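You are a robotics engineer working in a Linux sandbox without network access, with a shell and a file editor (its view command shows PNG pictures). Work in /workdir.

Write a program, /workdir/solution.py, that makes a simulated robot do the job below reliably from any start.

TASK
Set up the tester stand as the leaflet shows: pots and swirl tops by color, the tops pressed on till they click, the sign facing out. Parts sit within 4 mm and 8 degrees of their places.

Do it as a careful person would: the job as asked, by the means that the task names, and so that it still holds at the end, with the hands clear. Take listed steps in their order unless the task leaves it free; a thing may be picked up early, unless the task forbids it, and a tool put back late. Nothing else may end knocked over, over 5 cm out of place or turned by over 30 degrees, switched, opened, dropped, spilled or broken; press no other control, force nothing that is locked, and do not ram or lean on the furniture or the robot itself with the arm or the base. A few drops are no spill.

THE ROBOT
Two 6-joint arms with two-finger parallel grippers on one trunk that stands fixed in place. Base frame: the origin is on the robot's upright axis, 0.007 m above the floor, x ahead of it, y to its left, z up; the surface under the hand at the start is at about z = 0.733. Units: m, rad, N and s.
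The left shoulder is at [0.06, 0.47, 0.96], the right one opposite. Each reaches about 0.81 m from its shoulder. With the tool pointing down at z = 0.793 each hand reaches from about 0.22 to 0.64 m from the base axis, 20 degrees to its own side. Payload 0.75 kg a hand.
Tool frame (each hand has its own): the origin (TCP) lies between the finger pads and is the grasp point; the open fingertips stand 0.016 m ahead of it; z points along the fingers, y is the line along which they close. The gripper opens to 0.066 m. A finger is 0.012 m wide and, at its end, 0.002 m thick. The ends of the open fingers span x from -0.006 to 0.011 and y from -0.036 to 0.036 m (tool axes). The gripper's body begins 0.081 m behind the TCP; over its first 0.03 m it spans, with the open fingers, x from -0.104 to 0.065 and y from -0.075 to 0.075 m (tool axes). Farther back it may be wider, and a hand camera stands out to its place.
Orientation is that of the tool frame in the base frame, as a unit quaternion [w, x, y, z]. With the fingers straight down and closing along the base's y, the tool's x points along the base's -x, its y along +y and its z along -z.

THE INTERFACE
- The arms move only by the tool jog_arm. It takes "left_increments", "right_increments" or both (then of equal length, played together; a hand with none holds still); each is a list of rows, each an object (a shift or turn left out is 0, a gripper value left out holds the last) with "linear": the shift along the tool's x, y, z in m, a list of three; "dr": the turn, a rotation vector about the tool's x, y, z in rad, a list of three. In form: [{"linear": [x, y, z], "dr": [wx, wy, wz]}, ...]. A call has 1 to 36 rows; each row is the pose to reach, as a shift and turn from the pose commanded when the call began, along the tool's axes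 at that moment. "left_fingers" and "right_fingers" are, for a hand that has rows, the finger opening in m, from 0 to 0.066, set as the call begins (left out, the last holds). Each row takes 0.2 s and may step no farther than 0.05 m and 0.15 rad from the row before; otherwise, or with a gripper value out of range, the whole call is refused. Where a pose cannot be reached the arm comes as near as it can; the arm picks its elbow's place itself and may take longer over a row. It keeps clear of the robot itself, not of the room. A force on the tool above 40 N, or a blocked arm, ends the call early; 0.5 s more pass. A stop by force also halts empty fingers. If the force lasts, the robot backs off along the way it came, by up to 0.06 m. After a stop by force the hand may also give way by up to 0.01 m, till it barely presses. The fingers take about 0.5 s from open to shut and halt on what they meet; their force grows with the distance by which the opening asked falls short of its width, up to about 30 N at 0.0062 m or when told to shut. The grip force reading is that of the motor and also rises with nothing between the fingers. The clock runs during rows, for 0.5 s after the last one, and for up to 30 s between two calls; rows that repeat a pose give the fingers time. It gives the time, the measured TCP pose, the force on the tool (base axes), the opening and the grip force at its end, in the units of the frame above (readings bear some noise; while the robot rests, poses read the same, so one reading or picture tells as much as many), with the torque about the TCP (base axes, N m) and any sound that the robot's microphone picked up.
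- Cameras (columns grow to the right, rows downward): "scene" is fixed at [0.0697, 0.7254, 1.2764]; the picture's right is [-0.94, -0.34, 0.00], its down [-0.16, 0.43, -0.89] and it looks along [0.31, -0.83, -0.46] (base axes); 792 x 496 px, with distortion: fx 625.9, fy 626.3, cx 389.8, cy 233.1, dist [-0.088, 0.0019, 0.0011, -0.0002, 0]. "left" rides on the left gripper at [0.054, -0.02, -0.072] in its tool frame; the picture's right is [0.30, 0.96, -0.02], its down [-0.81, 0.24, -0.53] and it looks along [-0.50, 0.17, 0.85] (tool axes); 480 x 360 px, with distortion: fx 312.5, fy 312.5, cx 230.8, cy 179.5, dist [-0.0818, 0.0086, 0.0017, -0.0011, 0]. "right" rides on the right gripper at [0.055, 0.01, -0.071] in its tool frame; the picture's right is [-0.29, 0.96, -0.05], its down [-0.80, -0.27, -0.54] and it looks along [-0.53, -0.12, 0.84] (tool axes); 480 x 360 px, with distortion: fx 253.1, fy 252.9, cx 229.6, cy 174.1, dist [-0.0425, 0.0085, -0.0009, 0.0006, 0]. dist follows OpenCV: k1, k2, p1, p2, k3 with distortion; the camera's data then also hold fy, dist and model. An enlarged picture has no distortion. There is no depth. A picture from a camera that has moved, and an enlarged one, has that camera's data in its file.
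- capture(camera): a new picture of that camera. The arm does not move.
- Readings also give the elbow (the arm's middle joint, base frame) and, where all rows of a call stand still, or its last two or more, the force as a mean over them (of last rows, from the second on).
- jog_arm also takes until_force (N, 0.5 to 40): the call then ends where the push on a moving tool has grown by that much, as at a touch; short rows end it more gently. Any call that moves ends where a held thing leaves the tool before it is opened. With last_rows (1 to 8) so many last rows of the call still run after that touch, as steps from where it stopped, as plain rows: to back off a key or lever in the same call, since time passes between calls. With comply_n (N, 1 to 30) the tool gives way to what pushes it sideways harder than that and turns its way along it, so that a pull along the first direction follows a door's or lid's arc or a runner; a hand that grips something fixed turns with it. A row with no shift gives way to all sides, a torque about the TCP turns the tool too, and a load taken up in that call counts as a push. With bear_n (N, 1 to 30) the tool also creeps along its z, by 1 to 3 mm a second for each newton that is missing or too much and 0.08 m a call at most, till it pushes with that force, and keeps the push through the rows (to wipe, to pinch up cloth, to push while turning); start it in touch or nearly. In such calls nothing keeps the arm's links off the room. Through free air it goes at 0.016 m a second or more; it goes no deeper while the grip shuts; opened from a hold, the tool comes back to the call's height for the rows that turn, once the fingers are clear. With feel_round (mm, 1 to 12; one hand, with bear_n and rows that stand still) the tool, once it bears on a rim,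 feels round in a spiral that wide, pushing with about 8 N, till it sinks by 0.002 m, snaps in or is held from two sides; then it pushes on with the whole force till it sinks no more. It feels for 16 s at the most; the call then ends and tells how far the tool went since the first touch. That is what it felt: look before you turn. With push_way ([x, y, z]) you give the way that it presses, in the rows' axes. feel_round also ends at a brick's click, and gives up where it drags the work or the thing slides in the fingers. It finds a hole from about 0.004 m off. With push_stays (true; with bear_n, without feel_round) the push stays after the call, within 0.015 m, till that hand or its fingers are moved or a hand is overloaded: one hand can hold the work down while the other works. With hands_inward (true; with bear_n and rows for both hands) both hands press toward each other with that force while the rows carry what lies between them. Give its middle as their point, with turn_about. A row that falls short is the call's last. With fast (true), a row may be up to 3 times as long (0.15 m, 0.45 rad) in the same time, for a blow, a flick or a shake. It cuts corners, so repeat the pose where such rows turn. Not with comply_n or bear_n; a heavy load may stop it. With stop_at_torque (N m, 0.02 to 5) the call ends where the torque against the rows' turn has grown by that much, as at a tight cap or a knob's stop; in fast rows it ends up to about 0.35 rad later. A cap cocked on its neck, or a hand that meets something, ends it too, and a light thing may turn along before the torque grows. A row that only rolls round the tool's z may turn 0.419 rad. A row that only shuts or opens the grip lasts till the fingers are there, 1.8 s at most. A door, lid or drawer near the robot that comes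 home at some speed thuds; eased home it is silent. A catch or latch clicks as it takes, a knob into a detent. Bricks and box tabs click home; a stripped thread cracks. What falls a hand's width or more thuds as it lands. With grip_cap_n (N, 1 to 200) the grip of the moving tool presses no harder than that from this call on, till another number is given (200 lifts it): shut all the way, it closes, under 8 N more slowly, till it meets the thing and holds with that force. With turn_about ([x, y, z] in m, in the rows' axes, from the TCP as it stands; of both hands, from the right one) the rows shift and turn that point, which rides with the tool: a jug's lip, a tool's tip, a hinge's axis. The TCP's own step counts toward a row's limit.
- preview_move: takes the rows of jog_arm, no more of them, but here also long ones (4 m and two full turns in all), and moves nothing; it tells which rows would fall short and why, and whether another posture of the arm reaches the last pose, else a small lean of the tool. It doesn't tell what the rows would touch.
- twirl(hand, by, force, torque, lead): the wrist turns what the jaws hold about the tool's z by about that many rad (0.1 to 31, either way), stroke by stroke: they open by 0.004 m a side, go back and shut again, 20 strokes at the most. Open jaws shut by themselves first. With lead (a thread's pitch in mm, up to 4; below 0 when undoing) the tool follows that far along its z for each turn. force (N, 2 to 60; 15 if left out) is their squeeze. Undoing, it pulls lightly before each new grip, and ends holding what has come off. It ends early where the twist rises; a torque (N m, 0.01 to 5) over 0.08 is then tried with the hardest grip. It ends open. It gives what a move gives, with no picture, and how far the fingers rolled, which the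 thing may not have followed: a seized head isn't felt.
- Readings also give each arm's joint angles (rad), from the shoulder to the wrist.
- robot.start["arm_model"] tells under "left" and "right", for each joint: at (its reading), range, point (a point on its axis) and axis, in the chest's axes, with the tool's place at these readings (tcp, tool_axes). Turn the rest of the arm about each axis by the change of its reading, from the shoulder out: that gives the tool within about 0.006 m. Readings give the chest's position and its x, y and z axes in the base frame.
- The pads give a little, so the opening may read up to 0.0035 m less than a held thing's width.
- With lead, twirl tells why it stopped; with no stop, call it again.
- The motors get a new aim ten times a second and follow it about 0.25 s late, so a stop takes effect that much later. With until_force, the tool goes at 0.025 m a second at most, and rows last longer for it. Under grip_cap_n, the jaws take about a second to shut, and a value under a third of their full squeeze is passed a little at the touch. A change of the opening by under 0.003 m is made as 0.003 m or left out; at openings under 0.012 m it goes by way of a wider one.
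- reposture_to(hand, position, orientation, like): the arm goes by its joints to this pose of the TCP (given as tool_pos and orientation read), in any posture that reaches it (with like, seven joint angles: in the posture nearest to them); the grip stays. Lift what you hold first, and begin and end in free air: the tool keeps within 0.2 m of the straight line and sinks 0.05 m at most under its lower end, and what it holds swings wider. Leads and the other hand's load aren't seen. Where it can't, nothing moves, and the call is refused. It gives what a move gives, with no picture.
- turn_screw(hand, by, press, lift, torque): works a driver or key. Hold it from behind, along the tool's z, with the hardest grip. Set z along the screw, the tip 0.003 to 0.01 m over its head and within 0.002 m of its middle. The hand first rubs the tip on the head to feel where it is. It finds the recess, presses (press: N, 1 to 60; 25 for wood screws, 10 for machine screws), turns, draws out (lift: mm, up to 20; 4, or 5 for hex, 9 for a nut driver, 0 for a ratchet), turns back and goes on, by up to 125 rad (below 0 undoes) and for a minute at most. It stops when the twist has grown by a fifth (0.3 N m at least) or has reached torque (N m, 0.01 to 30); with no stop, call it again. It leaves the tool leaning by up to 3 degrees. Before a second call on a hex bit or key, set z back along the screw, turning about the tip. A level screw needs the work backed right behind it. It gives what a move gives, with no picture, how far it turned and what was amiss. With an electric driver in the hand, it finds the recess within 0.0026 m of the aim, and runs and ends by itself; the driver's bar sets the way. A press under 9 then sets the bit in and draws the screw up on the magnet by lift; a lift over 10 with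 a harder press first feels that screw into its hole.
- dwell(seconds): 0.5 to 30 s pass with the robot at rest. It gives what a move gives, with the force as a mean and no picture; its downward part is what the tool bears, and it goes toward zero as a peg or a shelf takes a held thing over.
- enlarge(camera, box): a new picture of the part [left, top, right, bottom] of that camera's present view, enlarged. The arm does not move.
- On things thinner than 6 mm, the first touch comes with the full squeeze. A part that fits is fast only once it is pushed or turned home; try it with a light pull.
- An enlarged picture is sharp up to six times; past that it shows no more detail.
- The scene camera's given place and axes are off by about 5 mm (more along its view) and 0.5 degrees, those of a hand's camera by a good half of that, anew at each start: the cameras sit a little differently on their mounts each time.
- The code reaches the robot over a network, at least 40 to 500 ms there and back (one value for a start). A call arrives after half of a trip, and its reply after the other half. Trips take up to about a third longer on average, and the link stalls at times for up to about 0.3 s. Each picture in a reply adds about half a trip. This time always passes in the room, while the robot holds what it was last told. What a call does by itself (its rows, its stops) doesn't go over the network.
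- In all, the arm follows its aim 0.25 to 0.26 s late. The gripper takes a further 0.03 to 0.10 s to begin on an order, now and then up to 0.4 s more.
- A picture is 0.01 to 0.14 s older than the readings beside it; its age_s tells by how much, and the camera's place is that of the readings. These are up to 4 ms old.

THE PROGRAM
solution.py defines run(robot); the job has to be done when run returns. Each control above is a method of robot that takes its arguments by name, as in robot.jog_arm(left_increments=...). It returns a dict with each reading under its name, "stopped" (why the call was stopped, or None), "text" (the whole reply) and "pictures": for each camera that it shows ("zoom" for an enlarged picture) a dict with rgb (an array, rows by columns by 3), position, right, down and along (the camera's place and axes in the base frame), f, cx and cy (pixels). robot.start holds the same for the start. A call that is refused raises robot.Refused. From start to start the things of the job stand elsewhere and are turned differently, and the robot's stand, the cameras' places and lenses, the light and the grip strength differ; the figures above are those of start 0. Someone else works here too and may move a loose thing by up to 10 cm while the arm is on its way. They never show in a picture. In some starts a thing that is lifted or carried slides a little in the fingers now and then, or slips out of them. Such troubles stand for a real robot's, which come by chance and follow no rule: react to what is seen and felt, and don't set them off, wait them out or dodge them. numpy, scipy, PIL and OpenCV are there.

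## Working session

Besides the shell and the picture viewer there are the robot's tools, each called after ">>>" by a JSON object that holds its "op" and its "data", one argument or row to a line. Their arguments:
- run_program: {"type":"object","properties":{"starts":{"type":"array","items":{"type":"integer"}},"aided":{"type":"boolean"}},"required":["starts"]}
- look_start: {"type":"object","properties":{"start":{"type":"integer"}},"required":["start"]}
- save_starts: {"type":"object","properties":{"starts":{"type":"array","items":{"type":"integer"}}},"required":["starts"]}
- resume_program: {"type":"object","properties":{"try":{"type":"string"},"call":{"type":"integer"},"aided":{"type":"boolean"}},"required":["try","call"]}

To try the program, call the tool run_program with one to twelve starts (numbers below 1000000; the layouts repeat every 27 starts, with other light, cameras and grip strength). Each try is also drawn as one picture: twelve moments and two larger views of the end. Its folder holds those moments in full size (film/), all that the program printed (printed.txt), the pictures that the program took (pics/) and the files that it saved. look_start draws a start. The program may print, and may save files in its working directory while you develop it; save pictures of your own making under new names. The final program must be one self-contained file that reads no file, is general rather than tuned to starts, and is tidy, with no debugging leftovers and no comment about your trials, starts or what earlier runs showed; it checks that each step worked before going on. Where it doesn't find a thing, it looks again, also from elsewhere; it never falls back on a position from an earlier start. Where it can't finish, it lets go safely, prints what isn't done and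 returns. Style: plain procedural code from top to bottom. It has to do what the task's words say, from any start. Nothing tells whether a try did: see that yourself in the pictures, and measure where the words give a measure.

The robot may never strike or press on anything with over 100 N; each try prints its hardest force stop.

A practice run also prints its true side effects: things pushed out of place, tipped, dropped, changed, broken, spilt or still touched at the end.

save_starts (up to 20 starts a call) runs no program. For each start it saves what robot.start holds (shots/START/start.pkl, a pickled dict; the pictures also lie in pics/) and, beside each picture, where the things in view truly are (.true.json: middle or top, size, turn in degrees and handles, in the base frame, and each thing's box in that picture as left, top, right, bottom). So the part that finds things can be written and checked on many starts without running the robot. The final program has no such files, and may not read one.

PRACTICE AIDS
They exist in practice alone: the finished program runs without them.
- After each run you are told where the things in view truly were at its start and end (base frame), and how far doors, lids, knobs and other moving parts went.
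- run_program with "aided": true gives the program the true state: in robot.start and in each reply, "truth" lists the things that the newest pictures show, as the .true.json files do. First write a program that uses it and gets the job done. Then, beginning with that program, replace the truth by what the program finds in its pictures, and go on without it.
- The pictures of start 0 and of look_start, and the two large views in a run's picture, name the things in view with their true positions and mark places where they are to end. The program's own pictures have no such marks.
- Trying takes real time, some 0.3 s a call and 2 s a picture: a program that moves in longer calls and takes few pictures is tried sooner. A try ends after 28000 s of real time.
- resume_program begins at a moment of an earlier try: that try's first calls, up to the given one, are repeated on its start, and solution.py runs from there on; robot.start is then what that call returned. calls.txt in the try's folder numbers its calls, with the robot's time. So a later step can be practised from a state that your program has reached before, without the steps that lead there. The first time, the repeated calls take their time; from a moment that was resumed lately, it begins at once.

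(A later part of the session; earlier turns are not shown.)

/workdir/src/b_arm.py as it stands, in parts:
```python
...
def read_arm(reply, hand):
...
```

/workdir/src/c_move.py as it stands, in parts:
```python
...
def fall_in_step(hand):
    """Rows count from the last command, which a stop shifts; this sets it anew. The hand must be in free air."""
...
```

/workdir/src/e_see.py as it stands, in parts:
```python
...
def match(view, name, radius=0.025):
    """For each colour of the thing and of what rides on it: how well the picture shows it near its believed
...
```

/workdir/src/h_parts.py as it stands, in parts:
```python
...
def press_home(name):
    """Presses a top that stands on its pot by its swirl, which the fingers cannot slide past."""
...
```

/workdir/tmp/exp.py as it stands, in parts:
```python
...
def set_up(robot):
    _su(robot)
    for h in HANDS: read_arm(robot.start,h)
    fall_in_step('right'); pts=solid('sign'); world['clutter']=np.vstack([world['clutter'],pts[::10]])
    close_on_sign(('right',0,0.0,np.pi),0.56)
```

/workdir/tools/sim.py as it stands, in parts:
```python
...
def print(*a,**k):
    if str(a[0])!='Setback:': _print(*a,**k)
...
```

```bash
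cd /workdir && cat > tmp/snaps.py <<'E'
import glob,re,collections
c=collections.Counter()
for f in sorted(glob.glob('runs/*/out.txt')):
    L=open(f).read().splitlines()
    try: M={int(l.split()[0]):l for l in open(f.replace('out.txt','moves.txt'))}
    except: M={}
    for i,l in enumerate(L):
        if "'snap'" in l:
            n=re.match(r'\[\d+ #(\d+)\]',l)
            nxt=L[i+1] if i+1<len(L) else ''
            same=n and ('#%s]'%n[1]) in nxt
            kind='press' if same and 'press' in nxt else 'other'
            c[kind]+=1
            if kind=='other':
                print(f,l[:60],'|',L[i-1][:70],'|',nxt[:90])
                if n:
                    for k in range(int(n[1])-2,int(n[1])+2): print('     ',M.get(k,'').strip()[:125])
print(c)
E
python3 tmp/snaps.py | tail -90
```

```text
runs/008_start0/out.txt [82] EVENT right {'heard': 'snap'} | [81] F16 [406.4  83.4 783.8] [ 3.7  7.7 14.6] 0.0312 | [82] F20 [406.3  82.7 782.8] [ 6.2  8.3 19.1] 0.0312
runs/008_start0/out.txt [116] EVENT right {'heard': 'snap'} | [116] F20 [391.  -80.6 786.8] [ 4.1  3.9 17.1] 0.0309 | [116] F24 [388.1 -82.7 781. ] [ 5.3  5.2 16.7] 0.0309
runs/025_start27/out.txt [508 #322] EVENT left {'heard': 'snap'} | [507 #321] press 12 [ 1.1 -0.3  0.4] [ 0.   1.8 15.7] 0.0308 | [512 #325] check True red top err[-0.7, -1.2, -0.4] tilt 0.0/0 True 0.86 off[-0.5  0.  -0.
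      320 505.7 left [412.5 138.3 784.9] [-1.  8.  5. -3.  6.  2.] [ 2.9 -2.2 13. ] 0.0308 32.8 [-0.76  0.87  1.25  0.02  1.03  0.2
      321 506.7 left [412.8 138.  784.8] [ 1. 15.  7.  0. -9.  1.] [ 0.   1.8 15.7] 0.0308 33.1 [-0.76  0.87  1.25  0.02  1.02  0.2
      322 508.4 left [412.1 138.  784.2] [  1. -21. -10.  -0.  -0.  -0.] [ 0.1 -0.9  2. ] 0.0308 32.9 [-0.76  0.87  1.26  0.02  1.0
      323 510.0 left [412.5 137.7 784.3] [ -0. -21.  -7.   1.  -1.   0.] [ 0.7 -0.2 -0.4] 0.0418 0.0 [-0.76  0.87  1.25  0.02  1.02
runs/026_start31/out.txt [345 #227] EVENT right {'heard': 'snap'} | [343 #226] press 12 [-1.  -0.3 -0.4] [-2.3 -1.5 15.1] 0.0315 19 | [349 #230] check True green top err[5.7, 7.7, -0.7] tilt 0.1/0 True 0.92 off[ 0.3 -0.5 -0.
      225 342.3 right [537.2 -55.6 800.9] [ 0. 10. 13.  2. 13. -0.] [ 3.5  2.3 10.6] 0.0315 32.8 [ 0.72  1.14  0.71 -0.01  0.96  0.
      226 343.4 right [537.2 -55.7 800.7] [-4. 19. 15. -3.  4.  2.] [-2.3 -1.5 15.1] 0.0315 32.9 [ 0.72  1.14  0.71 -0.01  0.96  0.
      227 345.2 right [537.4 -54.9 799.7] [ -1. -28.  -2.  -0.  -3.  -0.] [1.  1.4 3.3] 0.0315 32.9 [ 0.72  1.15  0.71 -0.01  0.96 
      228 346.8 right [536.7 -55.6 799.4] [  0. -24.  -8.   0.  -8.   0.] [-1.5 -1.6 -0.4] 0.0425 0.0 [ 0.72  1.15  0.71 -0.01  0.9
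runs/026_start32/out.txt [300 #211] EVENT right {'heard': 'snap'} | [298 #210] press 12 [-0.3  0.3 -0.4] [ 0.6  0.4 15.4] 0.0311 9 | [303 #214] check True green top err[1.0, -1.1, -0.4] tilt 0.0/0 True 0.91 off[-0.2 -0.1 -0
      209 297.0 right [481.4 -32.6 783. ] [-0. 10. 12.  2.  4.  1.] [ 0.9  0.9 11.4] 0.0311 33.2 [ 0.81  1.22  0.58 -0.01  1.19  0.
      210 297.8 right [481.7 -32.5 782.7] [-0. 18. 15.  2.  3.  1.] [ 0.6  0.4 15.4] 0.0311 32.9 [ 0.81  1.22  0.58 -0.01  1.18  0.
      211 299.6 right [481.9 -32.2 783.1] [ -0. -32.   8.  -0. -16.  -0.] [-3.2 -2.7 -1.1] 0.0311 32.8 [ 0.81  1.23  0.57 -0.01  1.
      212 300.9 right [482.4 -31.9 786.4] [  0. -25.   4.   0. -15.   0.] [-4.7 -5.   1.2] 0.042 0.2 [ 0.81  1.23  0.56 -0.01  1.21
runs/026_start32/out.txt [407 #299] EVENT right {'heard': 'snap'} | [405 #298] press 15 [-2.7  0.5 -7.1] [-2.7 -1.8 19.2] 0.0218 0 | [411 #302] check True red top err[0.1, -0.9, 0.1] tilt 0.1/0 True 0.87 off[-0.2 -0.5  0.3]
      297 404.3 right [314.  -49.1 794.2] [  2.  17.   6.   6. -16.   1.] [-1.4 -3.4 17.5] 0.0218 30.5 [ 1.03  0.88  1.2  -0.    1.
      298 405.3 right [313.9 -48.9 794.1] [-2. 22. 15. -1. -7.  1.] [-2.7 -1.8 19.2] 0.0218 30.4 [1.03 0.88 1.2  0.   1.08 0.26]
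      299 407.4 right [314.2 -48.2 798.5] [  0. -14.  -5.  -2.  -9.   0.] [-1.1 -1.5  7.4] 0.0174 9.8 [1.03 0.88 1.19 0.   1.08 0.2
      300 408.7 right [313.8 -48.5 798.5] [ -0. -21.  -8.  -0.  -5.  -0.] [ 0.3  0.4 -0.3] 0.0445 0.0 [1.03 0.88 1.19 0.   1.09 0.2
runs/027_start54/out.txt [841 #415] EVENT right {'heard': 'snap'} | [839 #414] press 12 [-0.3  0.3 -0.7] [-0.5 -0.2 16.6] 0.0311 9 | [846 #418] check True blue top err[-1.4, -0.9, 0.1] tilt 0.1/0 True 0.92 off[ 0.2 -0.5 -0.
      413 838.1 right [386.8 -82.4 783.4] [ 1.  8.  9. -3.  9. -0.] [-0.3 -0.6 13.7] 0.0311 23.9 [ 0.87  0.85  1.31 -0.01  0.83  0.
      414 839.3 right [386.8 -82.6 783.2] [-2. 15. 15.  1.  8. -2.] [-0.5 -0.2 16.6] 0.0311 24.4 [ 0.87  0.85  1.31 -0.01  0.83  0.
      415 841.2 right [387.  -82.5 783.1] [  0. -21.  -6.   0.  -4.   0.] [-1.1 -0.7  1.9] 0.0311 24.0 [ 0.87  0.85  1.31 -0.01  0.
      416 843.1 right [386.9 -82.5 783.1] [ -0. -21.  -7.   0.  -4.   0.] [-1.6 -1.9  0.1] 0.0421 0.1 [ 0.87  0.85  1.31 -0.01  0.8
runs/032_start64/out.txt [493 #319] EVENT right {'heard': 'snap'} | [491 #318] press 12 [-0.1 -0.1 -1.2] [ 0.5 -1.5 16.6] 0.0322 -1 | [496 #322] check True red top err[3.9, -2.0, 1.3] tilt 0.1/0 True 0.81 off[-0.9 -0.1 -0.2]
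      317 490.3 right [314.  -53.4 796.5] [ 0.  6.  4. -3.  4. -0.] [0.1 1.1 9.6] 0.0322 32.2 [1.02 0.87 1.22 0.01 1.08 0.77]
      318 491.2 right [314.1 -53.  796.1] [ 3. 15. 10.  0. -6.  0.] [ 0.5 -1.5 16.6] 0.0322 31.2 [1.02 0.87 1.22 0.01 1.07 0.77]
      319 492.7 right [314.5 -53.1 795.5] [  1. -23.  -6.  -0.  -3.  -0.] [0.7 1.2 2.4] 0.0322 31.6 [1.01 0.87 1.22 0.01 1.07 0.77]
      320 494.2 right [314.5 -53.2 795.6] [  0. -21.  -8.   0.  -3.   0.] [ 0.9  1.2 -0.5] 0.0432 0.0 [1.01 0.87 1.22 0.01 1.07 0.7
runs/033_start57/out.txt [503 #311] EVENT right {'heard': 'snap'} | [501 #309] servo ok 2 [0.2 0.8 0.2] turn [ 0.1 -0.   0.1] F [ 0.8  0.9 | [503 #311] servo ok 2 [-0.4 -0.7  1. ] turn [ 0.  -0.1  0.1] F [-2.7 -2.9 11.8]
      309 500.6 right [435.  -82.7 798. ] [ -2. -39. -11.   2.  -3.  -5.] [ 0.8  0.9 -1.8] 0.0345 32.1 [ 0.8   0.91  1.14 -0.01  0.
      310 502.2 right [436.1 -80.6 795.4] [-1. 12. -7.  1. -1. -4.] [-4.7 -5.9 13.5] 0.0345 31.8 [ 0.8   0.92  1.14 -0.01  0.92  0.
      311 503.2 right [435.5 -81.2 790.9] [-3.  6.  7. -1. -3. -6.] [-2.7 -2.9 11.8] 0.035 32.4 [ 0.8   0.93  1.14 -0.01  0.92  0.0
      312 504.7 right [435.5 -81.3 790.8] [ -1. -22.  -6.   2.  -5.  -0.] [-3.7 -2.1  5.2] 0.0348 32.2 [ 0.8   0.93  1.13 -0.01  0.
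runs/034_start86/out.txt [284 #171] EVENT left {'heard': 'snap'} | [281 #170] press 15 [-0.8  1.2 -0.6] [ 3.4 -3.2 15. ] 0.0312 37 | [287 #174] check True blue top err[1.3, -1.4, -0.8] tilt 0.0/0 True 0.92 off[ 0.   0.3 -0.
      169 280.1 left [536.9 -25.4 781.6] [ 6. 22. 12.  3. 18. -2.] [ 1.6 -2.6 13. ] 0.0312 32.7 [-0.81  1.21  0.75  0.02  0.55 -0.0
      170 281.2 left [537.2 -25.3 781.4] [-1. 28. 16.  2. 21.  1.] [ 3.4 -3.2 15. ] 0.0312 33.3 [-0.81  1.21  0.75  0.01  0.55 -0.0
      171 283.5 left [537.  -25.7 781.4] [  0. -25.  -5.   3.  -5.  -2.] [ 1.  -1.6 -0.8] 0.0312 33.2 [-0.81  1.21  0.75  0.01  0.5
      172 285.0 left [537.6 -25.5 781.6] [  0. -24.  -8.  -5.   0.   0.] [ 3.1 -2.4  0.5] 0.042 0.0 [-0.81  1.21  0.75  0.01  0.55 
runs/037_start14/out.txt [482 #302] EVENT right {'heard': 'snap'} | [480 #301] press 12 [-1.  -0.3  0.1] [-0.1  1.2 16.1] 0.0302 10 | [486 #305] check True orange top err[0.2, 3.6, -0.9] tilt 0.0/0 True 0.93 off[-0.1 -0.4 -0
      300 478.8 right [423.6 -25.1 787.8] [ 0.  8. 15.  5. -0.  0.] [-0.3 -1.9 11.9] 0.0302 33.1 [ 0.9   1.06  0.89 -0.05  1.04  0.
      301 479.9 right [423.5 -25.7 787.5] [-7. 18. 16. -1. 10. -1.] [-0.1  1.2 16.1] 0.0302 32.8 [ 0.9   1.06  0.9  -0.05  1.04  0.
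      302 481.9 right [423.9 -25.8 786.8] [  0. -25.  -7.   1.  -1.   0.] [0.2 0.5 3.3] 0.0302 33.5 [ 0.9   1.06  0.9  -0.05  1.04 
      303 483.4 right [424.5 -24.5 786.8] [ -0. -23.  -8.  -1.   4.  -0.] [1.4 2.2 0.6] 0.0412 0.0 [ 0.9   1.06  0.9  -0.05  1.03  
runs/037_start52/out.txt [456 #303] EVENT right {'heard': 'snap'} | [454 #301] servo ok 2 [-0.2 -0.6  1. ] turn [-0.2  0.  -0.2] F [-0.3   | [456 #303] servo ok 2 [-0.7 -0.2  0.5] turn [ 0.1  0.1 -0. ] F [-2.  -2.4 10.1]
      301 454.3 right [391.8 -15.8 788.8] [ -0. -32. -15.  -2.   3.   1.] [-0.3  1.1 -1.7] 0.031 32.5 [ 0.98  1.03  0.93 -0.13  1.0
      302 455.7 right [392.2 -16.  787.3] [-2. 12. -3.  2. -7.  3.] [-2.  -3.3 11.7] 0.031 33.1 [ 0.98  1.04  0.93 -0.14  1.06  0.8
      303 456.5 right [392.3 -16.3 783.4] [-1.  8.  3.  3. -3.  1.] [-2.  -2.4 10.1] 0.031 32.4 [ 0.98  1.05  0.93 -0.14  1.06  0.8
      304 457.9 right [392.3 -16.3 783.6] [ -0. -23.  -7.   0.  -4.  -0.] [-1.1 -1.8  4. ] 0.031 33.1 [ 0.98  1.05  0.93 -0.14  1.0
Counter({'press': 283, 'other': 12})
```

```bash
cd /workdir && cat > solution.py <<'E'
import numpy as np
from scipy.spatial.transform import Rotation
def run(robot):
    s = robot.start
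    R = Rotation.from_quat(np.roll(s["left_orientation"], -1)).as_matrix()
    down = R.T @ [0, 0, -1.0]
    def show(r):
        t = robot.capture(camera="scene")["truth"]
        print(r.get("heard"), r["stopped"], r["left_tool_pos"], r["left_wrist_force"], [t["foot_top_z"] for t in t if "green" in t["name"]])
    show(robot.jog_arm(left_increments=[{}] * 5, left_fingers=0))
    for n in (10, 14, 18, 22):
        show(robot.jog_arm(left_increments=[{}] * 12, bear_n=n, push_way=down.tolist()))
    show(robot.jog_arm(left_increments=[{}] * 5, left_fingers=0.045))
E
```

```text
(no output)
```

>>> {"op": "resume_program", "data": {
  "try": "039_start145",
  "call": 224,
  "aided": true
}}

```text
start 145: the program ran to its end; ended at 401 s after 12 calls; force stops 0; side effects: try stand is still touched; picture: runs/046_start145/film.png
truly, at the start (base frame, m): tester stand middle [0.423, -0.075, 0.764], turned -16.0 degrees; red tester pot middle [0.362, -0.38, 0.754], turned 120.0 degrees; orange tester pot middle [0.487, -0.363, 0.754], turned -73.0 degrees; yellow tester pot middle [0.438, 0.224, 0.754], turned -92.0 degrees; green tester pot middle [0.552, 0.066, 0.754], turned -60.0 degrees; blue tester pot middle [0.56, 0.142, 0.754], turned -107.0 degrees; tester sign middle [0.597, -0.451, 0.8], turned -102.0 degrees; red swirl top middle [0.472, -0.421, 0.76], turned -66.0 degrees; orange swirl top middle [0.389, -0.267, 0.76], turned 110.0 degrees; yellow swirl top middle [0.529, 0.24, 0.76], turned -1.0 degrees; green swirl top middle [0.613, 0.201, 0.76], turned 41.0 degrees; blue swirl top middle [0.574, -0.355, 0.76], turned -83.0 degrees
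truly, at the end (base frame, m): tester stand middle [0.423, -0.075, 0.764], turned -16.0 degrees; red tester pot middle [0.31, -0.051, 0.78], turned 133.0 degrees; orange tester pot middle [0.366, -0.067, 0.78], turned -65.0 degrees; yellow tester pot middle [0.421, -0.083, 0.78], turned -41.0 degrees; green tester pot middle [0.476, -0.098, 0.78], turned -101.0 degrees; blue tester pot middle [0.531, -0.113, 0.78], turned -151.0 degrees; tester sign middle [0.597, -0.451, 0.8], turned -102.0 degrees; red swirl top middle [0.472, -0.421, 0.76], turned -66.0 degrees; orange swirl top middle [0.389, -0.267, 0.76], turned 110.0 degrees; yellow swirl top middle [0.529, 0.24, 0.76], turned -1.0 degrees; green swirl top middle [0.477, -0.098, 0.807], turned 46.0 degrees; blue swirl top middle [0.531, -0.113, 0.805], turned -42.0 degrees; leaflet middle [0.769, -0.035, 0.877], turned -114.0 degrees; shelf divider middle [0.303, -0.604, 0.773], turned -107.0 degrees; glue stick pack middle [0.445, -0.597, 0.786], turned -113.0 degrees; shelf divider middle [0.332, -0.645, 0.773], turned -102.0 degrees
None None [0.4778, -0.0841, 0.8039] [-3.1, 4.3, -1.1] [[0.77, 0.795], [0.791, 0.827]]
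None None [0.4803, -0.087, 0.8019] [-7.6, 11.2, 10.4] [[0.767, 0.795], [0.788, 0.826]]
None None [0.4815, -0.0886, 0.8023] [-10.7, 14.3, 15.5] [[0.766, 0.798], [0.788, 0.829]]
None None [0.4829, -0.0904, 0.8031] [-11.2, 14.9, 18.1] [[0.766, 0.801], [0.787, 0.831]]
None None [0.4865, -0.0953, 0.8035] [-8.4, 12.0, 19.3] [[0.764, 0.807], [0.784, 0.834]]
None None [0.483, -0.0905, 0.7805] [-1.9, 4.0, 11.0] [[0.768, 0.792], [0.789, 0.825]]
```

```bash
cd /workdir && cat tools/res.sh tools/build.sh; grep -n -A42 "^def check_seats" src/*.py | cut -d- -f3- | cut -c1-170; grep -n "check .*green top" runs/043_start145/out.txt | cut -c1-200
```

```text
#!/bin/bash
# res.sh 022_start1 279 [extra.py]: debug build that restores the program's state at that capture call
cd /workdir
python3 - "$1" "$2" <<'P'
import sys,pickle,base64,zlib
with open(f'/workdir/runs/{sys.argv[1]}/looks.pkl','rb') as f:
    while True:
        l=pickle.load(f)
        if l['call']==int(sys.argv[2]): break
b=base64.b64encode(zlib.compress(pickle.dumps({k:l[k] for k in('arms','things','world','truth','call')}))).decode()
open('/workdir/tmp/res.py','w').write(f'''
import base64,zlib
def set_up(robot):
    l=pickle.loads(zlib.decompress(base64.b64decode("{b}")))
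    arms.update(l['arms']); things.update(l['things']); world.update(l['world'],robot=robot); DBG.update(truth=l['truth'],calls=l['call'])
    robot.start['pictures']={{h:robot.capture(camera=h)['pictures'][h] for h in HANDS}}; DBG['calls']+=2
''')
P
cat tmp/res.py $3 > tmp/res2.py; tools/build.sh tmp/res2.py
#!/bin/bash
# build.sh [final | experiment.py]
cd /workdir
if [ "$1" = final ]; then
  cat src/[a-y]_*.py | grep -v '# DEBUG' | sed -e :a -e '/^\n*$/{$d;N;ba' -e '}' > solution.py
else
  cat src/[a-z]_*.py $1 > solution.py
fi
python3 -m py_compile solution.py && wc -l solution.py
src/g_find.py:249:def check_seats(names, views=()):
    """Looks, from several sides if need be, whether the parts sit right; one that doesn't is to be done anew."""
    seen = set()
    while names:
        name = names[-1]
        for view in itertools.chain(views, views_of_seat(name)):
            seen.update(study(view, ["stand", *names]))
            log("check", "stand" in seen, *[f"{err(n)} {n in seen} {view['notes'][n]['score']:.2f} off{np.round((pose(n)[0] - seat(n)[0]) @ seat(n)[1] * 1000, 1)};" for n
            names = [each for each in names if not (seen >= {"stand", each} and in_place(each))]
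            if name not in names:
                break
        else:
            if seen >= {"stand", name}:
                on_table(name, *pose(name))
            else:
                lose(name if "stand" in seen else "stand")
            raise Setback(f"the {name} is not seen to sit right")


107:[391 #230] check True green top err[3.6, -4.7, -0.0] tilt 0.0/0 True 0.93 off[ 0.   0.1 -0. ];
116:[416 #244] check True green top err[3.0, -3.8, 2.0] tilt 0.2/0 True 0.91 off[-0.8  0.6 -0. ];
195:[654 #391] check True sign err[3.6, -3.9, 0.0] tilt 2.9/3 yaw-0.4 True 0.83 off[-0.2 -0.1 -1. ]; blue top err[2.7, -5.1, 2.1] tilt 0.2/0 True 0.97 off[-0.7 -0.  -0. ]; green top err[2.8, -4.2, 2.0
```

```bash
cd /workdir && cat > tmp/again.py <<'E'
def run(robot):
    set_up(robot)
    r = robot.dwell(seconds=0.5)
    for hand in HANDS:
        read_arm(r, hand)
    for hand in HANDS:
        fall_in_step(hand)
    world["clicked"].discard("green top")
    try:
        press_home("green top")
    except Setback as e:
        print(e)
    print(world["clicked"], DBG["truth"]["green top"], DBG["truth"]["green pot"])
E
tools/res.sh 043_start145 230 tmp/again.py
```

```text
1788 solution.py
```

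>>> {"op": "resume_program", "data": {
  "try": "039_start145",
  "call": 226,
  "aided": true
}}

```text
start 145: the program ran to its end; ended at 424 s after 26 calls; force stops 0; side effects: none; picture: runs/047_start145/film.png
truly, at the start (base frame, m): tester stand middle [0.423, -0.075, 0.764], turned -16.0 degrees; red tester pot middle [0.362, -0.38, 0.754], turned 120.0 degrees; orange tester pot middle [0.487, -0.363, 0.754], turned -73.0 degrees; yellow tester pot middle [0.438, 0.224, 0.754], turned -92.0 degrees; green tester pot middle [0.552, 0.066, 0.754], turned -60.0 degrees; blue tester pot middle [0.56, 0.142, 0.754], turned -107.0 degrees; tester sign middle [0.597, -0.451, 0.8], turned -102.0 degrees; red swirl top middle [0.472, -0.421, 0.76], turned -66.0 degrees; orange swirl top middle [0.389, -0.267, 0.76], turned 110.0 degrees; yellow swirl top middle [0.529, 0.24, 0.76], turned -1.0 degrees; green swirl top middle [0.613, 0.201, 0.76], turned 41.0 degrees; blue swirl top middle [0.574, -0.355, 0.76], turned -83.0 degrees
truly, at the end (base frame, m): tester stand middle [0.423, -0.075, 0.764], turned -16.0 degrees; red tester pot middle [0.31, -0.05, 0.78], turned 133.0 degrees; orange tester pot middle [0.366, -0.067, 0.78], turned -65.0 degrees; yellow tester pot middle [0.421, -0.083, 0.78], turned -41.0 degrees; green tester pot middle [0.476, -0.097, 0.78], turned -106.0 degrees; blue tester pot middle [0.531, -0.113, 0.78], turned -151.0 degrees; tester sign middle [0.597, -0.451, 0.8], turned -102.0 degrees; red swirl top middle [0.472, -0.421, 0.76], turned -66.0 degrees; orange swirl top middle [0.389, -0.267, 0.76], turned 110.0 degrees; yellow swirl top middle [0.529, 0.24, 0.76], turned -1.0 degrees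; green swirl top middle [0.476, -0.097, 0.807], turned 43.0 degrees; blue swirl top middle [0.531, -0.113, 0.805], turned -42.0 degrees; leaflet middle [0.769, -0.035, 0.877], turned -114.0 degrees
the green top did not click
{'blue top'} {'name': 'green swirl top', 'centre': [0.476, -0.097, 0.807], 'size': [0.034, 0.034, 0.036], 'yaw': 43.0, 'tilt': 0, 'foot_top_z': [0.789, 0.825], 'call': 255} {'name': 'green tester pot', 'centre': [0.476, -0.097, 0.78], 'size': [0.034, 0.034, 0.025], 'yaw': -106.0, 'tilt': 0, 'foot_top_z': [0.768, 0.792], 'call': 255}
```

```bash
cd /workdir && d=$(ls -d runs/*_start145 | tail -1); echo $d; cut -c1-150 $d/out.txt
```

```text
runs/047_start145
[398 #237] look stand err[3.9, -3.0, 1.1] tilt 0.0/0 yaw-0.5 True 0.94 chi3; green top err[3.2, -3.8, -0.1] tilt 0.2/0 True 0.91 chi3; []
[402 #239] servo ok 1 [ 0.3  1.6 -0.3] turn [ 0.2 -0.2  0.1] F [-3.8 -3.7  0.3]
[405 #242] servo ok 3 [-0.1  0.3  0.4] turn [ 0.1 -0.1  0.1] F [ 1.7  0.8 -1.5]
[406 #243] servo FAILED 1 [-1.5 -0.5 -1.7] turn [-0.   0.3 -0.1] F [1.3 0.4 2.8]
[408 #244] press 9 [ 0.  -0.8  0.6] [ 2.   2.1 11.1] 0.0173 10
[409 #245] press 12 [ 0.7 -0.6  0.2] [ 2.2  0.2 15.1] 0.0175 10
[411 #246] press 15 [ 0.8 -0.7 -0.5] [-1.   0.3 16.9] 0.018 10
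[412 #247] press 18 [ 0.6 -0.6 -0.7] [ 2.5  0.2 20. ] 0.018 10
[413 #248] press 21 [ 1.1 -1.1 -1.2] [ 0.2  1.2 21.3] 0.0185 10
[414 #249] press 24 [ 1.1 -1.1 -1.7] [-0.3  0.9 23.4] 0.0187 10
[416 #250] press 27 [ 1.2 -0.8 -2.2] [ 1.3  0.3 27. ] 0.0194 10
[417 #251] press 30 [ 0.9 -0.8 -2.3] [-0.2 -0.9 29.2] 0.0194 10
[424 #255] check True green top err[3.6, -3.7, -0.1] tilt 0.3/0 True 0.91 off[-0.3  1.  -0. ];
```

```bash
cd /workdir && grep capture runs/039_start142/calls.txt | tail -2; grep capture runs/038_start140/calls.txt | tail -1; cat > solution.py <<'E'
def run(robot):
    seen = {}
    for cam in ("left", "right"):
        for t in robot.capture(camera=cam)["truth"]:
            seen[t["name"]] = t["centre"], t["tilt"]
    print({k: v for k, v in seen.items() if any(w in k for w in ("green", "yellow", "tester sign"))})
E
```

```text
404 628.6 s capture
406 631.9 s capture
367 708.6 s capture
```

>>> {"op": "resume_program", "data": {
  "try": "038_start140",
  "call": 367,
  "aided": true
}}

```text
start 140: the program ran to its end; ended at 710 s after 2 calls; force stops 0; side effects: none; picture: runs/048_start140/film.png
truly, at the start (base frame, m): tester stand middle [0.425, -0.028, 0.752], turned 5.0 degrees; red tester pot middle [0.501, -0.225, 0.743], turned -159.0 degrees; orange tester pot middle [0.421, 0.13, 0.743], turned -48.0 degrees; yellow tester pot middle [0.482, 0.164, 0.743], turned -120.0 degrees; green tester pot middle [0.599, 0.114, 0.743], turned -88.0 degrees; blue tester pot middle [0.334, 0.164, 0.743], turned 67.0 degrees; tester sign middle [0.685, -0.34, 0.787], turned -90.0 degrees; red swirl top middle [0.649, -0.235, 0.748], turned 152.0 degrees; orange swirl top middle [0.409, -0.151, 0.748], turned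 -126.0 degrees; yellow swirl top middle [0.427, -0.339, 0.748], turned 61.0 degrees; green swirl top middle [0.485, -0.34, 0.748], turned -59.0 degrees; blue swirl top middle [0.446, 0.271, 0.748], turned -58.0 degrees; glue stick pack middle [0.536, -0.47, 0.774], turned -77.0 degrees; shelf divider middle [0.466, -0.545, 0.76], turned -90.0 degrees; shelf divider middle [0.466, -0.584, 0.76], turned -90.0 degrees; crayon box middle [0.682, -0.476, 0.778], turned -154.0 degrees
truly, at the end (base frame, m): tester stand middle [0.425, -0.028, 0.752], turned 5.0 degrees; red tester pot middle [0.316, -0.046, 0.768], turned -145.0 degrees; orange tester pot middle [0.371, -0.041, 0.768], turned -48.0 degrees; yellow tester pot middle [0.425, -0.037, 0.768], turned -105.0 degrees; green tester pot middle [0.482, -0.031, 0.768], turned -106.0 degrees; blue tester pot middle [0.536, -0.026, 0.768], turned 26.0 degrees; tester sign middle [0.422, 0.012, 0.806], turned 5.0 degrees; red swirl top middle [0.316, -0.046, 0.793], turned -34.0 degrees; orange swirl top middle [0.371, -0.041, 0.793], turned -134.0 degrees; yellow swirl top middle [0.425, -0.037, 0.793], turned 122.0 degrees; green swirl top middle [0.482, -0.031, 0.793], turned -32.0 degrees; blue swirl top middle [0.536, -0.026, 0.793], turned 42.0 degrees; leaflet middle [0.765, 0.049, 0.865], turned -94.0 degrees; glue stick pack middle [0.536, -0.47, 0.774], turned -77.0 degrees
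{'yellow tester pot': ([0.425, -0.037, 0.768], 0), 'green tester pot': ([0.482, -0.031, 0.768], 0), 'tester sign': ([0.422, 0.012, 0.806], 2), 'yellow swirl top': ([0.425, -0.037, 0.793], 0), 'green swirl top': ([0.482, -0.031, 0.793], 0)}
```

>>> {"op": "resume_program", "data": {
  "try": "039_start142",
  "call": 406,
  "aided": true
}}

```text
start 142: the program ran to its end; ended at 633 s after 2 calls; force stops 0; side effects: none; picture: runs/049_start142/film.png
truly, at the start (base frame, m): tester stand middle [0.507, -0.071, 0.769], turned 7.0 degrees; red tester pot middle [0.572, 0.084, 0.759], turned -123.0 degrees; orange tester pot middle [0.353, 0.175, 0.759], turned 134.0 degrees; yellow tester pot middle [0.64, 0.326, 0.759], turned 115.0 degrees; green tester pot middle [0.445, -0.293, 0.759], turned 50.0 degrees; blue tester pot middle [0.489, -0.409, 0.759], turned -96.0 degrees; tester sign middle [0.739, -0.336, 0.805], turned -82.0 degrees; red swirl top middle [0.347, 0.062, 0.765], turned 83.0 degrees; orange swirl top middle [0.657, -0.24, 0.765], turned -162.0 degrees; yellow swirl top middle [0.556, -0.211, 0.765], turned 49.0 degrees; green swirl top middle [0.5, -0.279, 0.765], turned 74.0 degrees; blue swirl top middle [0.438, 0.02, 0.765], turned 11.0 degrees
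truly, at the end (base frame, m): tester stand middle [0.507, -0.071, 0.769], turned 7.0 degrees; red tester pot middle [0.395, -0.093, 0.785], turned -144.0 degrees; orange tester pot middle [0.451, -0.087, 0.785], turned 17.0 degrees; yellow tester pot middle [0.508, -0.08, 0.785], turned 47.0 degrees; green tester pot middle [0.565, -0.072, 0.785], turned 29.0 degrees; tester sign middle [0.501, -0.027, 0.824], turned 7.0 degrees; red swirl top middle [0.395, -0.093, 0.81], turned 72.0 degrees; orange swirl top middle [0.451, -0.087, 0.81], turned -139.0 degrees; yellow swirl top middle [0.508, -0.08, 0.81], turned 71.0 degrees; green swirl top middle [0.565, -0.072, 0.81], turned 73.0 degrees
{'yellow tester pot': ([0.508, -0.08, 0.785], 0), 'green tester pot': ([0.565, -0.072, 0.785], 0), 'tester sign': ([0.501, -0.027, 0.824], 3), 'yellow swirl top': ([0.508, -0.08, 0.81], 0), 'green swirl top': ([0.565, -0.072, 0.81], 0)}
```

```bash
cd /workdir && tools/build.sh final && cmp solution.py tmp/final_v2.py && cmp solution.py runs/039_start157/solution.py && echo identical; sed -n 1,330p solution.py
```

```text
1696 solution.py
identical
"""Sets up the lip balm tester stand: pots into their rings, tops pressed on, sign into its slot.

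The hand cameras find the parts by fitting their outlines. One Kalman filter holds the poses of all
parts together with the table's height, the kit's size and the errors of the arms and cameras.
"""
import itertools

import cv2
import numpy as np
from scipy.spatial import KDTree
from scipy.spatial.transform import Rotation

HANDS = ("left", "right")
OTHER = {"left": "right", "right": "left"}
SIDE = {"left": 1, "right": -1}
UP = np.array([0.0, 0.0, 1.0])
EYE = np.eye(3)
MM = 0.001
NEVER = 1000.0  # the cost of what cannot be done

PINCH = np.array([3.5, 0, 14]) * MM  # where the fingertips hold a part, in the tool frame
STIFFNESS = np.array([43, 265, 227, 10.4, 37, 10.4])  # N m / rad, shoulder to wrist
WIDE = 66 * MM
FAR = 0.725  # from a shoulder, over the table: up to here a hand works with ease
LEDGE = np.array([0.21, 0.87])  # x and z within which the arms refuse to go, for the robot's own body is there

COLOURS = ("red", "orange", "yellow", "green", "blue")  # the rings, from the left as seen from the front
HUES = np.radians([1, 25, 48, 125, -134])
HUE_WIDTHS = np.radians([14, 13, 15, 36, 40])
GREEN, DARK = 3, 5
POTS = [colour + " pot" for colour in COLOURS]
TOPS = [colour + " top" for colour in COLOURS]
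PARTS = POTS + TOPS + ["sign"]

# The kit in mm at its nominal size. Each thing's origin is the middle of its foot; the stand's front is -y.
PITCH, RING_Y, DECK, SHOULDER = 58, -8, 26, 20.3
SLOT_Y, SLOT_TOP = 43, 44
SIGN_WIDTH, SIGN_HEIGHT = 120, 105
RADIUS = 16.8
TOPPLED = {"pot": np.radians(90), "top": np.radians(123)}  # the tilt of one that lies on its side

arms = {}
things = {}
world = {}


class Setback(Exception):
    """A step did not work out and may be tried again."""


def rot(vector):
    return Rotation.from_rotvec(vector).as_matrix()


def rotvec(matrix):
    return Rotation.from_matrix(matrix).as_rotvec()


def about(axis, angle):
    return rot(np.multiply.outer(angle, EYE[axis]))


def norm(vector):
    return np.linalg.norm(vector, axis=-1)


def heading(vector):
    return np.arctan2(vector[1], vector[0])


def kind(name):
    return name.split()[-1]


# ---------------------------------------------------------------- arm model

def forward(hand, q):
    """Pinch point, tool axes, joint points and joint axes at the joint angles q."""
    upper, fore, tool = arms[hand]["lengths"]
    point, R, points, axes = arms[hand]["shoulder"], EYE, [], []
    turns = rot(q[:, None] * EYE[[2, 1, 1, 2, 1, 2]])
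    for axis, turn, length in zip((2, 1, 1, 2, 1, 2), turns, (0, upper, fore, 0, tool, 0)):
        points.append(point)
        axes.append(R[:, axis])
        R = R @ turn
        point = point + length * R[:, 2]
    return point + R @ PINCH, R, np.array(points), np.array(axes)


def jacobian(hand, q, offset=(0, 0, 0)):
    p, R, points, axes = forward(hand, q)
    return np.vstack([np.cross(axes, p + R @ offset - points).T, axes.T])


def inverse(hand, p, R):
    """Joint angles for one pose or many; beyond reach the elbow comes out nearly straight."""
    upper, fore, tool = arms[hand]["lengths"]
    wrist = p - R @ (PINCH + tool * UP) - arms[hand]["shoulder"]
    waist = np.arctan2(wrist[..., 1], wrist[..., 0])
    elbow = np.arccos(np.clip((norm(wrist) ** 2 - upper ** 2 - fore ** 2) / (2 * upper * fore), -1, 0.99))
    shoulder = (np.arctan2(norm(wrist[..., :2]), wrist[..., 2])
                - np.arctan2(fore * np.sin(elbow), upper + fore * np.cos(elbow)))
    W = np.swapaxes(about(2, waist) @ about(1, shoulder + elbow), -1, -2) @ R
    roll = (np.arctan2(W[..., 1, 2], W[..., 0, 2]) + np.pi / 2) % np.pi - np.pi / 2
    W = about(2, -roll) @ W
    pitch = np.arctan2(W[..., 0, 2], W[..., 2, 2])
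    spin = np.arctan2(W[..., 1, 0], W[..., 1, 1])
    return np.stack([waist, shoulder, elbow, roll, pitch, spin], -1)


def joint_step(hand, q, shift, turn, damping=0.03, offset=(0, 0, 0)):
    """The joint change that makes the shift, and as much of the turn as comes cheaply."""
    weights = np.array([1, 1, 1, 0.04, 0.04, 0.04])
    J = jacobian(hand, q, offset) * weights[:, None]
    return np.linalg.solve(J.T @ J + damping ** 2 * np.eye(6), J.T @ (np.r_[shift, turn] * weights))


def set_up_arm(start, hand):
    model = {key: np.array(value) for key, value in start["arm_model"][hand].items()}
    real = norm(model["axis"]) > 0.5
    points, tcp = model["point"][real] + start["chest position"], model["tcp"] + start["chest position"]
    w, x, y, z = start[hand + "_orientation"]
    read = Rotation.from_quat([x, y, z, w]).as_matrix()
    R = rot(rotvec(min(model["tool_axes"], model["tool_axes"].T, key=lambda axes: np.abs(axes - read).sum())))
    arm = arms[hand] = {"shoulder": points[1], "lengths": norm(np.diff([*points[[1, 2, 4]], tcp], axis=0))}
    q = inverse(hand, tcp + R @ PINCH, R)
    arm["signs"] = np.sign(np.sum(forward(hand, q)[3] * model["axis"][real], axis=1))
    arm["zero"] = q - arm["signs"] * model["at"][real]
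    arm["limits"] = np.sort(arm["zero"] + arm["signs"] * model["range"][real].T, axis=0)
    arm.update(command=q, in_step=False, holds=None)
    read_arm(start, hand)


def read_arm(reply, hand):
    arm = arms[hand]
    q = arm["zero"] + arm["signs"] * np.delete(reply[hand + "_joint angles"], 2)
    p, R, _, _ = forward(hand, q)
    arm["reading"] = q + joint_step(hand, q, reply[hand + "_tool_pos"] + R @ PINCH - p, np.zeros(3), 0.1)
    arm["opening"] = reply[hand + "_opening"]
    arm["force"] = np.array(reply[hand + "_wrist_force"])


def joints(hand):
    """The true joint angles: the readings with their estimated offsets."""
    return arms[hand]["reading"] + value(hand + " joints")


def tool(hand):
    return forward(hand, joints(hand))[:2]


# ---------------------------------------------------------------- motion

def play(hand, path, fingers=None):
    """Commands a list of true joint angles, one a row."""
    arm = arms[hand]
    low, high = arm["limits"] + [[0.002, 0.002, 0.25, 0.002, 0.002, 0.002], [-0.002] * 6]
    for first in range(0, len(path), 36):
        rows = np.clip(path[first:first + 36] - value(hand + " joints"), low, high)
        p0, R0, _, _ = forward(hand, arm["command"])
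        order = {hand + "_increments": [
            {"linear": (R0.T @ (p - R @ PINCH - p0) + PINCH).tolist(), "dr": rotvec(R0.T @ R).tolist()}
            for p, R, _, _ in (forward(hand, q) for q in rows)]}
        if fingers is not None:
            order[hand + "_fingers"] = float(fingers)
        reply = world["robot"].jog_arm(**order)
        for each in HANDS:
            read_arm(reply, each)
        arm["command"] = rows[-1]
        if any(sound in str(reply.get("heard")) for sound in ("snap", "click")) and "stand" in things:
            world["clicked"].update(name for name in TOPS if norm(seat(name)[0] - tool(hand)[0]) < 0.04)
        if reply["stopped"] or "out of reach" in reply["text"]:
            arm.update(command=arm["reading"], in_step=False)
            raise Setback(f"the {hand} arm was stopped: {reply['stopped'] or 'out of reach'}")


def fall_in_step(hand):
    """Rows count from the last command, which a stop shifts; this sets it anew. The hand must be in free air."""
    arm = arms[hand]
    q = np.clip(arm["reading"], *(arm["limits"] + [[0.02], [-0.02]]))
    p, R, _, _ = forward(hand, q)
    reply = world["robot"].reposture_to(
        hand=hand, position=(p - R @ PINCH).tolist(), orientation=np.roll(Rotation.from_matrix(R).as_quat(), 1).tolist(),
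        like=np.insert((q - arm["zero"]) * arm["signs"], 2, 0).tolist())
    read_arm(reply, hand)
    arm.update(command=q, in_step=True)


def commanded(hand):
    return arms[hand]["command"] + value(hand + " joints")


def usual_lag(hand, q):
    """How far the command must lead each joint against friction, as its angle falls (row 0) and grows (row 1)."""
    reach = norm((forward(hand, q)[2][4] - arms[hand]["shoulder"])[:2])
    return np.array([[-4, -70 * reach, -14, -3, -7, -5], [4, -15 * reach, -1, 3, 2, 5]]) / 1000


def lead(lag, way):
    return lag.mean(axis=0) + np.clip(way, -1, 1) * (lag[1] - lag[0]) / 2


def line(hand, q0, q1, step):
    """Joint angles from q0 to q1 with the pinch point on a straight line."""
    p0, p1 = forward(hand, q0)[0], forward(hand, q1)[0]
    fine = []
    for share in np.linspace(0, 1, 3 + int(np.abs(q1 - q0).max() / 0.08)):
        q = q0 + share * (q1 - q0)
        R = forward(hand, q)[1]
        for _ in range(2):
            p, now, _, _ = forward(hand, q)
            q = q + joint_step(hand, q, p0 + share * (p1 - p0) - p, rotvec(R @ now.T))
        fine.append(q)
    places, axes = zip(*(forward(hand, q)[:2] for q in fine))
    turns = [norm(rotvec(a.T @ b)) for a, b in zip(axes, axes[1:])]
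    rows = np.r_[0, np.cumsum(np.max([norm(np.diff(places, axis=0)) / step, np.array(turns) / 0.1,
                                      np.abs(np.diff(fine, axis=0)).max(axis=1) / 0.16], axis=0))]
    marks = np.linspace(0, rows[-1], int(rows[-1] + 1.99))[1:]
    return list(np.array([np.interp(marks, rows, column) for column in np.array(fine).T]).T)


def route(hand, poses, step):
    path = [joints(hand)]
    for p, R in poses:
        path += line(hand, path[-1], inverse(hand, p, R), step)
    return path


def steps(hand, path, size):
    """The path from the last command on, with rows put in so that none turns the tool or a joint too far."""
    rows = [commanded(hand)]
    for q in path:
        (p0, R0, _, _), (p1, R1, _, _) = forward(hand, rows[-1]), forward(hand, q)
        length = max(norm(rotvec(R0.T @ R1)), np.abs(q - rows[-1]).max() * 0.7, norm(p1 - p0) * 3)
        rows += list(np.linspace(rows[-1], q, int(length / size) + 2)[1:])
    return rows[1:]


def follow(hand, path, fingers=None, slowly=False):
    path = [q + lead(usual_lag(hand, q), (q - last) / 0.003) for last, q in zip(path, path[1:] or path)]
    play(hand, steps(hand, path + path[-1:] * 2, 0.04 if slowly else 0.135), fingers)
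    arms[hand]["lag"] = usual_lag(hand, joints(hand))


def move(hand, p, R, step=0.012):
    follow(hand, route(hand, [(p, R)], step))


def rise(hand, height):
    p, R = tool(hand)
    move(hand, p + height * UP, R)


def servo(hand, p, R, across=MM, height=1.5 * MM, tries=12, sink=12 * MM, marks=np.zeros((1, 3))):
    """Steps toward the pose till the marks, which ride on the tool, are in place, and sinks only while they are
    roughly in line. What a step falls short by is learnt for the next."""
    lag = arms[hand]["lag"]
    for count in range(tries + 1):
        q, (here, axes) = joints(hand), tool(hand)
        errors = p - here + marks @ (R - axes).T
        error, aside = errors.mean(axis=0), norm(errors[:, :2]).max()
        there = aside < across and abs(error[2]) < height
        if there or count == tries or norm(arms[hand]["force"]) > 22:
            return there
        error[2] = max(error[2], -sink, min(0, error[2] + 2 * (aside - across - MM)))
        step = joint_step(hand, q, error, rotvec(R @ axes.T), 0.02, marks.mean(axis=0))
        way = np.clip(step / 0.002, -1, 1)
        play(hand, steps(hand, [q + step + lead(lag, way)], 0.025))
        lag += np.clip(step - (joints(hand) - q), -0.012, 0.012) * (0.35 + 0.2 * np.array([-way, way]))


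def bear(hand, q, force):
    """Leans on what the hand touches at the joint angles q with this force, through the joints' springs."""
    torque = jacobian(hand, q)[:3].T @ force
    play(hand, steps(hand, [q + torque / STIFFNESS + lead(usual_lag(hand, q), torque)], 0.02))


def grip(hand, opening):
    q = joints(hand)
    play(hand, steps(hand, [q + lead(usual_lag(hand, q), 0)] * 4, 0.05), opening)


# ---------------------------------------------------------------- what is known, and how well

def value(name):
    return world["mean"][world["slots"][name]]


def scaled(millimetres):
    return np.multiply(millimetres, MM * value("size")[0])


def believe(name, mean, spread):
    """Starts the estimate of a group of states afresh."""
    if name not in world["slots"]:
        world["slots"][name] = slice(len(world["mean"]), len(world["mean"]) + len(spread))
        world.update(mean=np.pad(world["mean"], (0, len(spread))), cov=np.pad(world["cov"], (0, len(spread))))
    slot = world["slots"][name]
    world["mean"][slot] = mean
    world["cov"][slot] = world["cov"][:, slot] = 0
    doubt(name, spread)


def doubt(name, spread):
    slot = world["slots"][name]
    world["cov"][slot, slot] += np.diag(np.square(spread))


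def leeway(millimetres, degrees):
    return np.r_[np.ones(3) * millimetres * MM, np.ones(3) * np.radians(degrees)]


def put(name, on, p, R, slack, spread=None):
    """The thing now rides on another. It is known to within the spread, and may get moved by the slack."""
    p0, R0 = pose(on)
    things[name] = {"on": on, "axes": R0.T @ R, "slack": slack}
    believe(name, np.r_[R0.T @ (p - p0), 0, 0, 0], slack if spread is None else spread)


def frame(name, posture):
    """Place and axes in the base frame, and the twist that a unit of each state gives them."""
    twist = np.zeros((6, len(world["mean"])))
    if name == "table":
        twist[2, world["slots"][name]] = 1
        return value(name) * UP, EYE, twist
    if name in HANDS:
        p, R, points, axes = forward(name, posture[name]["reading"] + value(name + " joints"))
        twist[:, world["slots"][name + " joints"]] = np.c_[np.cross(points, axes), axes].T
        return p, R, twist
    p, R, twist = frame(things[name]["on"], posture)
```

>>> {"op": "run_program", "data": {
  "starts": [158,159,160]
}}

```text
start 158: the program ran to its end; ended at 632 s after 436 calls; force stops 0; side effects: none; picture: runs/050_start158/film.png
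truly, at the start (base frame, m): tester stand middle [0.491, 0.079, 0.77], turned -103.0 degrees; red tester pot middle [0.541, -0.177, 0.761], turned 77.0 degrees; orange tester pot middle [0.65, 0.095, 0.761], turned -83.0 degrees; yellow tester pot middle [0.386, 0.167, 0.761], turned -15.0 degrees; green tester pot middle [0.673, 0.261, 0.761], turned 138.0 degrees; blue tester pot middle [0.477, -0.234, 0.761], turned -133.0 degrees; tester sign middle [0.692, -0.235, 0.806], turned -89.0 degrees; red swirl top middle [0.627, -0.136, 0.766], turned -86.0 degrees; orange swirl top middle [0.565, 0.332, 0.766], turned 166.0 degrees; yellow swirl top middle [0.299, -0.116, 0.766], turned 16.0 degrees; green swirl top middle [0.462, 0.487, 0.766], turned -172.0 degrees; blue swirl top middle [0.391, -0.156, 0.766], turned -90.0 degrees
truly, at the end (base frame, m): tester stand middle [0.491, 0.079, 0.77], turned -103.0 degrees; red tester pot middle [0.508, 0.192, 0.786], turned 106.0 degrees; orange tester pot middle [0.496, 0.137, 0.786], turned -133.0 degrees; yellow tester pot middle [0.483, 0.081, 0.786], turned -31.0 degrees; green tester pot middle [0.471, 0.025, 0.786], turned 105.0 degrees; blue tester pot middle [0.458, -0.032, 0.786], turned -118.0 degrees; tester sign middle [0.532, 0.07, 0.826], turned -103.0 degrees; red swirl top middle [0.508, 0.192, 0.812], turned -62.0 degrees; orange swirl top middle [0.496, 0.137, 0.812], turned 114.0 degrees; yellow swirl top middle [0.483, 0.081, 0.812], turned 72.0 degrees; green swirl top middle [0.471, 0.025, 0.812], turned 133.0 degrees; blue swirl top middle [0.458, -0.032, 0.812], turned -86.0 degrees; shelf divider middle [0.475, -0.444, 0.777], turned -89.0 degrees; shelf divider middle [0.476, -0.483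, 0.777], turned -89.0 degrees; shelf divider middle [0.476, -0.523, 0.777], turned -89.0 degrees; tape pack middle [0.563, -0.491, 0.789], turned -86.0 degrees
The tester stand is set up.

start 159: the program ran to its end; ended at 636 s after 408 calls; force stops 0; side effects: none; picture: runs/050_start159/film.png
truly, at the start (base frame, m): tester stand middle [0.462, 0.056, 0.771], turned 14.0 degrees; red tester pot middle [0.39, 0.366, 0.761], turned 67.0 degrees; orange tester pot middle [0.462, 0.22, 0.761], turned 179.0 degrees; yellow tester pot middle [0.353, -0.119, 0.761], turned -108.0 degrees; green tester pot middle [0.589, 0.205, 0.761], turned -76.0 degrees; blue tester pot middle [0.274, 0.238, 0.761], turned 88.0 degrees; tester sign middle [0.682, -0.198, 0.809], turned -86.0 degrees; red swirl top middle [0.362, 0.142, 0.767], turned 72.0 degrees; orange swirl top middle [0.466, -0.251, 0.767], turned -148.0 degrees; yellow swirl top middle [0.525, -0.095, 0.767], turned 90.0 degrees; green swirl top middle [0.567, -0.041, 0.767], turned -154.0 degrees; blue swirl top middle [0.501, -0.374, 0.767], turned -90.0 degrees; shelf divider middle [0.501, -0.448, 0.777], turned -80.0 degrees; glue stick pack middle [0.596, -0.396, 0.792], turned -105.0 degrees; shelf divider middle [0.524, -0.484, 0.777], turned -79.0 degrees; crayon box middle [0.675, -0.365, 0.798], turned -42.0 degrees
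truly, at the end (base frame, m): tester stand middle [0.462, 0.056, 0.771], turned 14.0 degrees; red tester pot middle [0.347, 0.019, 0.788], turned 55.0 degrees; orange tester pot middle [0.405, 0.034, 0.788], turned 174.0 degrees; yellow tester pot middle [0.464, 0.048, 0.788], turned -91.0 degrees; green tester pot middle [0.522, 0.063, 0.788], turned -91.0 degrees; blue tester pot middle [0.58, 0.077, 0.788], turned -144.0 degrees; tester sign middle [0.451, 0.102, 0.83], turned 14.0 degrees; red swirl top middle [0.347, 0.019, 0.815], turned 93.0 degrees; orange swirl top middle [0.405, 0.034, 0.815], turned -91.0 degrees; yellow swirl top middle [0.464, 0.048, 0.815], turned 89.0 degrees; green swirl top middle [0.522, 0.063, 0.815], turned -155.0 degrees; blue swirl top middle [0.58, 0.077, 0.815], turned -25.0 degrees; shelf divider middle [0.501, -0.448, 0.777], turned -80.0 degrees; shelf divider middle [0.524, -0.484, 0.777], turned -79.0 degrees; shelf divider middle [0.531, -0.522, 0.777], turned -79.0 degrees; glue stick pack middle [0.596, -0.396, 0.792], turned -105.0 degrees
The tester stand is set up.

start 160: the program ran to its end; ended at 787 s after 485 calls; force stops 0; side effects: none; picture: runs/050_start160/film.png
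truly, at the start (base frame, m): tester stand middle [0.488, -0.063, 0.751], turned -30.0 degrees; red tester pot middle [0.535, 0.262, 0.742], turned -144.0 degrees; orange tester pot middle [0.245, -0.254, 0.742], turned -170.0 degrees; yellow tester pot middle [0.643, 0.239, 0.742], turned -65.0 degrees; green tester pot middle [0.415, -0.262, 0.742], turned 168.0 degrees; blue tester pot middle [0.521, -0.278, 0.742], turned 12.0 degrees; tester sign middle [0.593, -0.363, 0.786], turned -100.0 degrees; red swirl top middle [0.467, -0.267, 0.747], turned -89.0 degrees; orange swirl top middle [0.321, 0.174, 0.747], turned 30.0 degrees; yellow swirl top middle [0.545, 0.158, 0.747], turned -118.0 degrees; green swirl top middle [0.382, -0.379, 0.747], turned 95.0 degrees; blue swirl top middle [0.295, 0.09, 0.747], turned -72.0 degrees
truly, at the end (base frame, m): tester stand middle [0.488, -0.063, 0.751], turned -30.0 degrees; red tester pot middle [0.389, -0.014, 0.767], turned -176.0 degrees; orange tester pot middle [0.437, -0.042, 0.767], turned -34.0 degrees; yellow tester pot middle [0.484, -0.069, 0.767], turned -101.0 degrees; green tester pot middle [0.532, -0.098, 0.767], turned 152.0 degrees; blue tester pot middle [0.58, -0.126, 0.767], turned 50.0 degrees; tester sign middle [0.509, -0.028, 0.805], turned -30.0 degrees; red swirl top middle [0.389, -0.014, 0.791], turned -89.0 degrees; orange swirl top middle [0.437, -0.042, 0.791], turned 84.0 degrees; yellow swirl top middle [0.484, -0.069, 0.791], turned 163.0 degrees; green swirl top middle [0.532, -0.098, 0.791], turned 26.0 degrees; blue swirl top middle [0.58, -0.126, 0.791], turned -152.0 degrees; shelf divider middle [0.34, -0.524, 0.761], turned -100.0 degrees; glue stick pack middle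 [0.427, -0.519, 0.774], turned -76.0 degrees; shelf divider middle [0.332, -0.565, 0.761], turned -100.0 degrees; shelf divider middle [0.325, -0.606, 0.761], turned -100.0 degrees
Setback: the orange pot is not where it was
Setback: the orange pot is not where it was
Setback: the red top is not where it was
The tester stand is set up.
```

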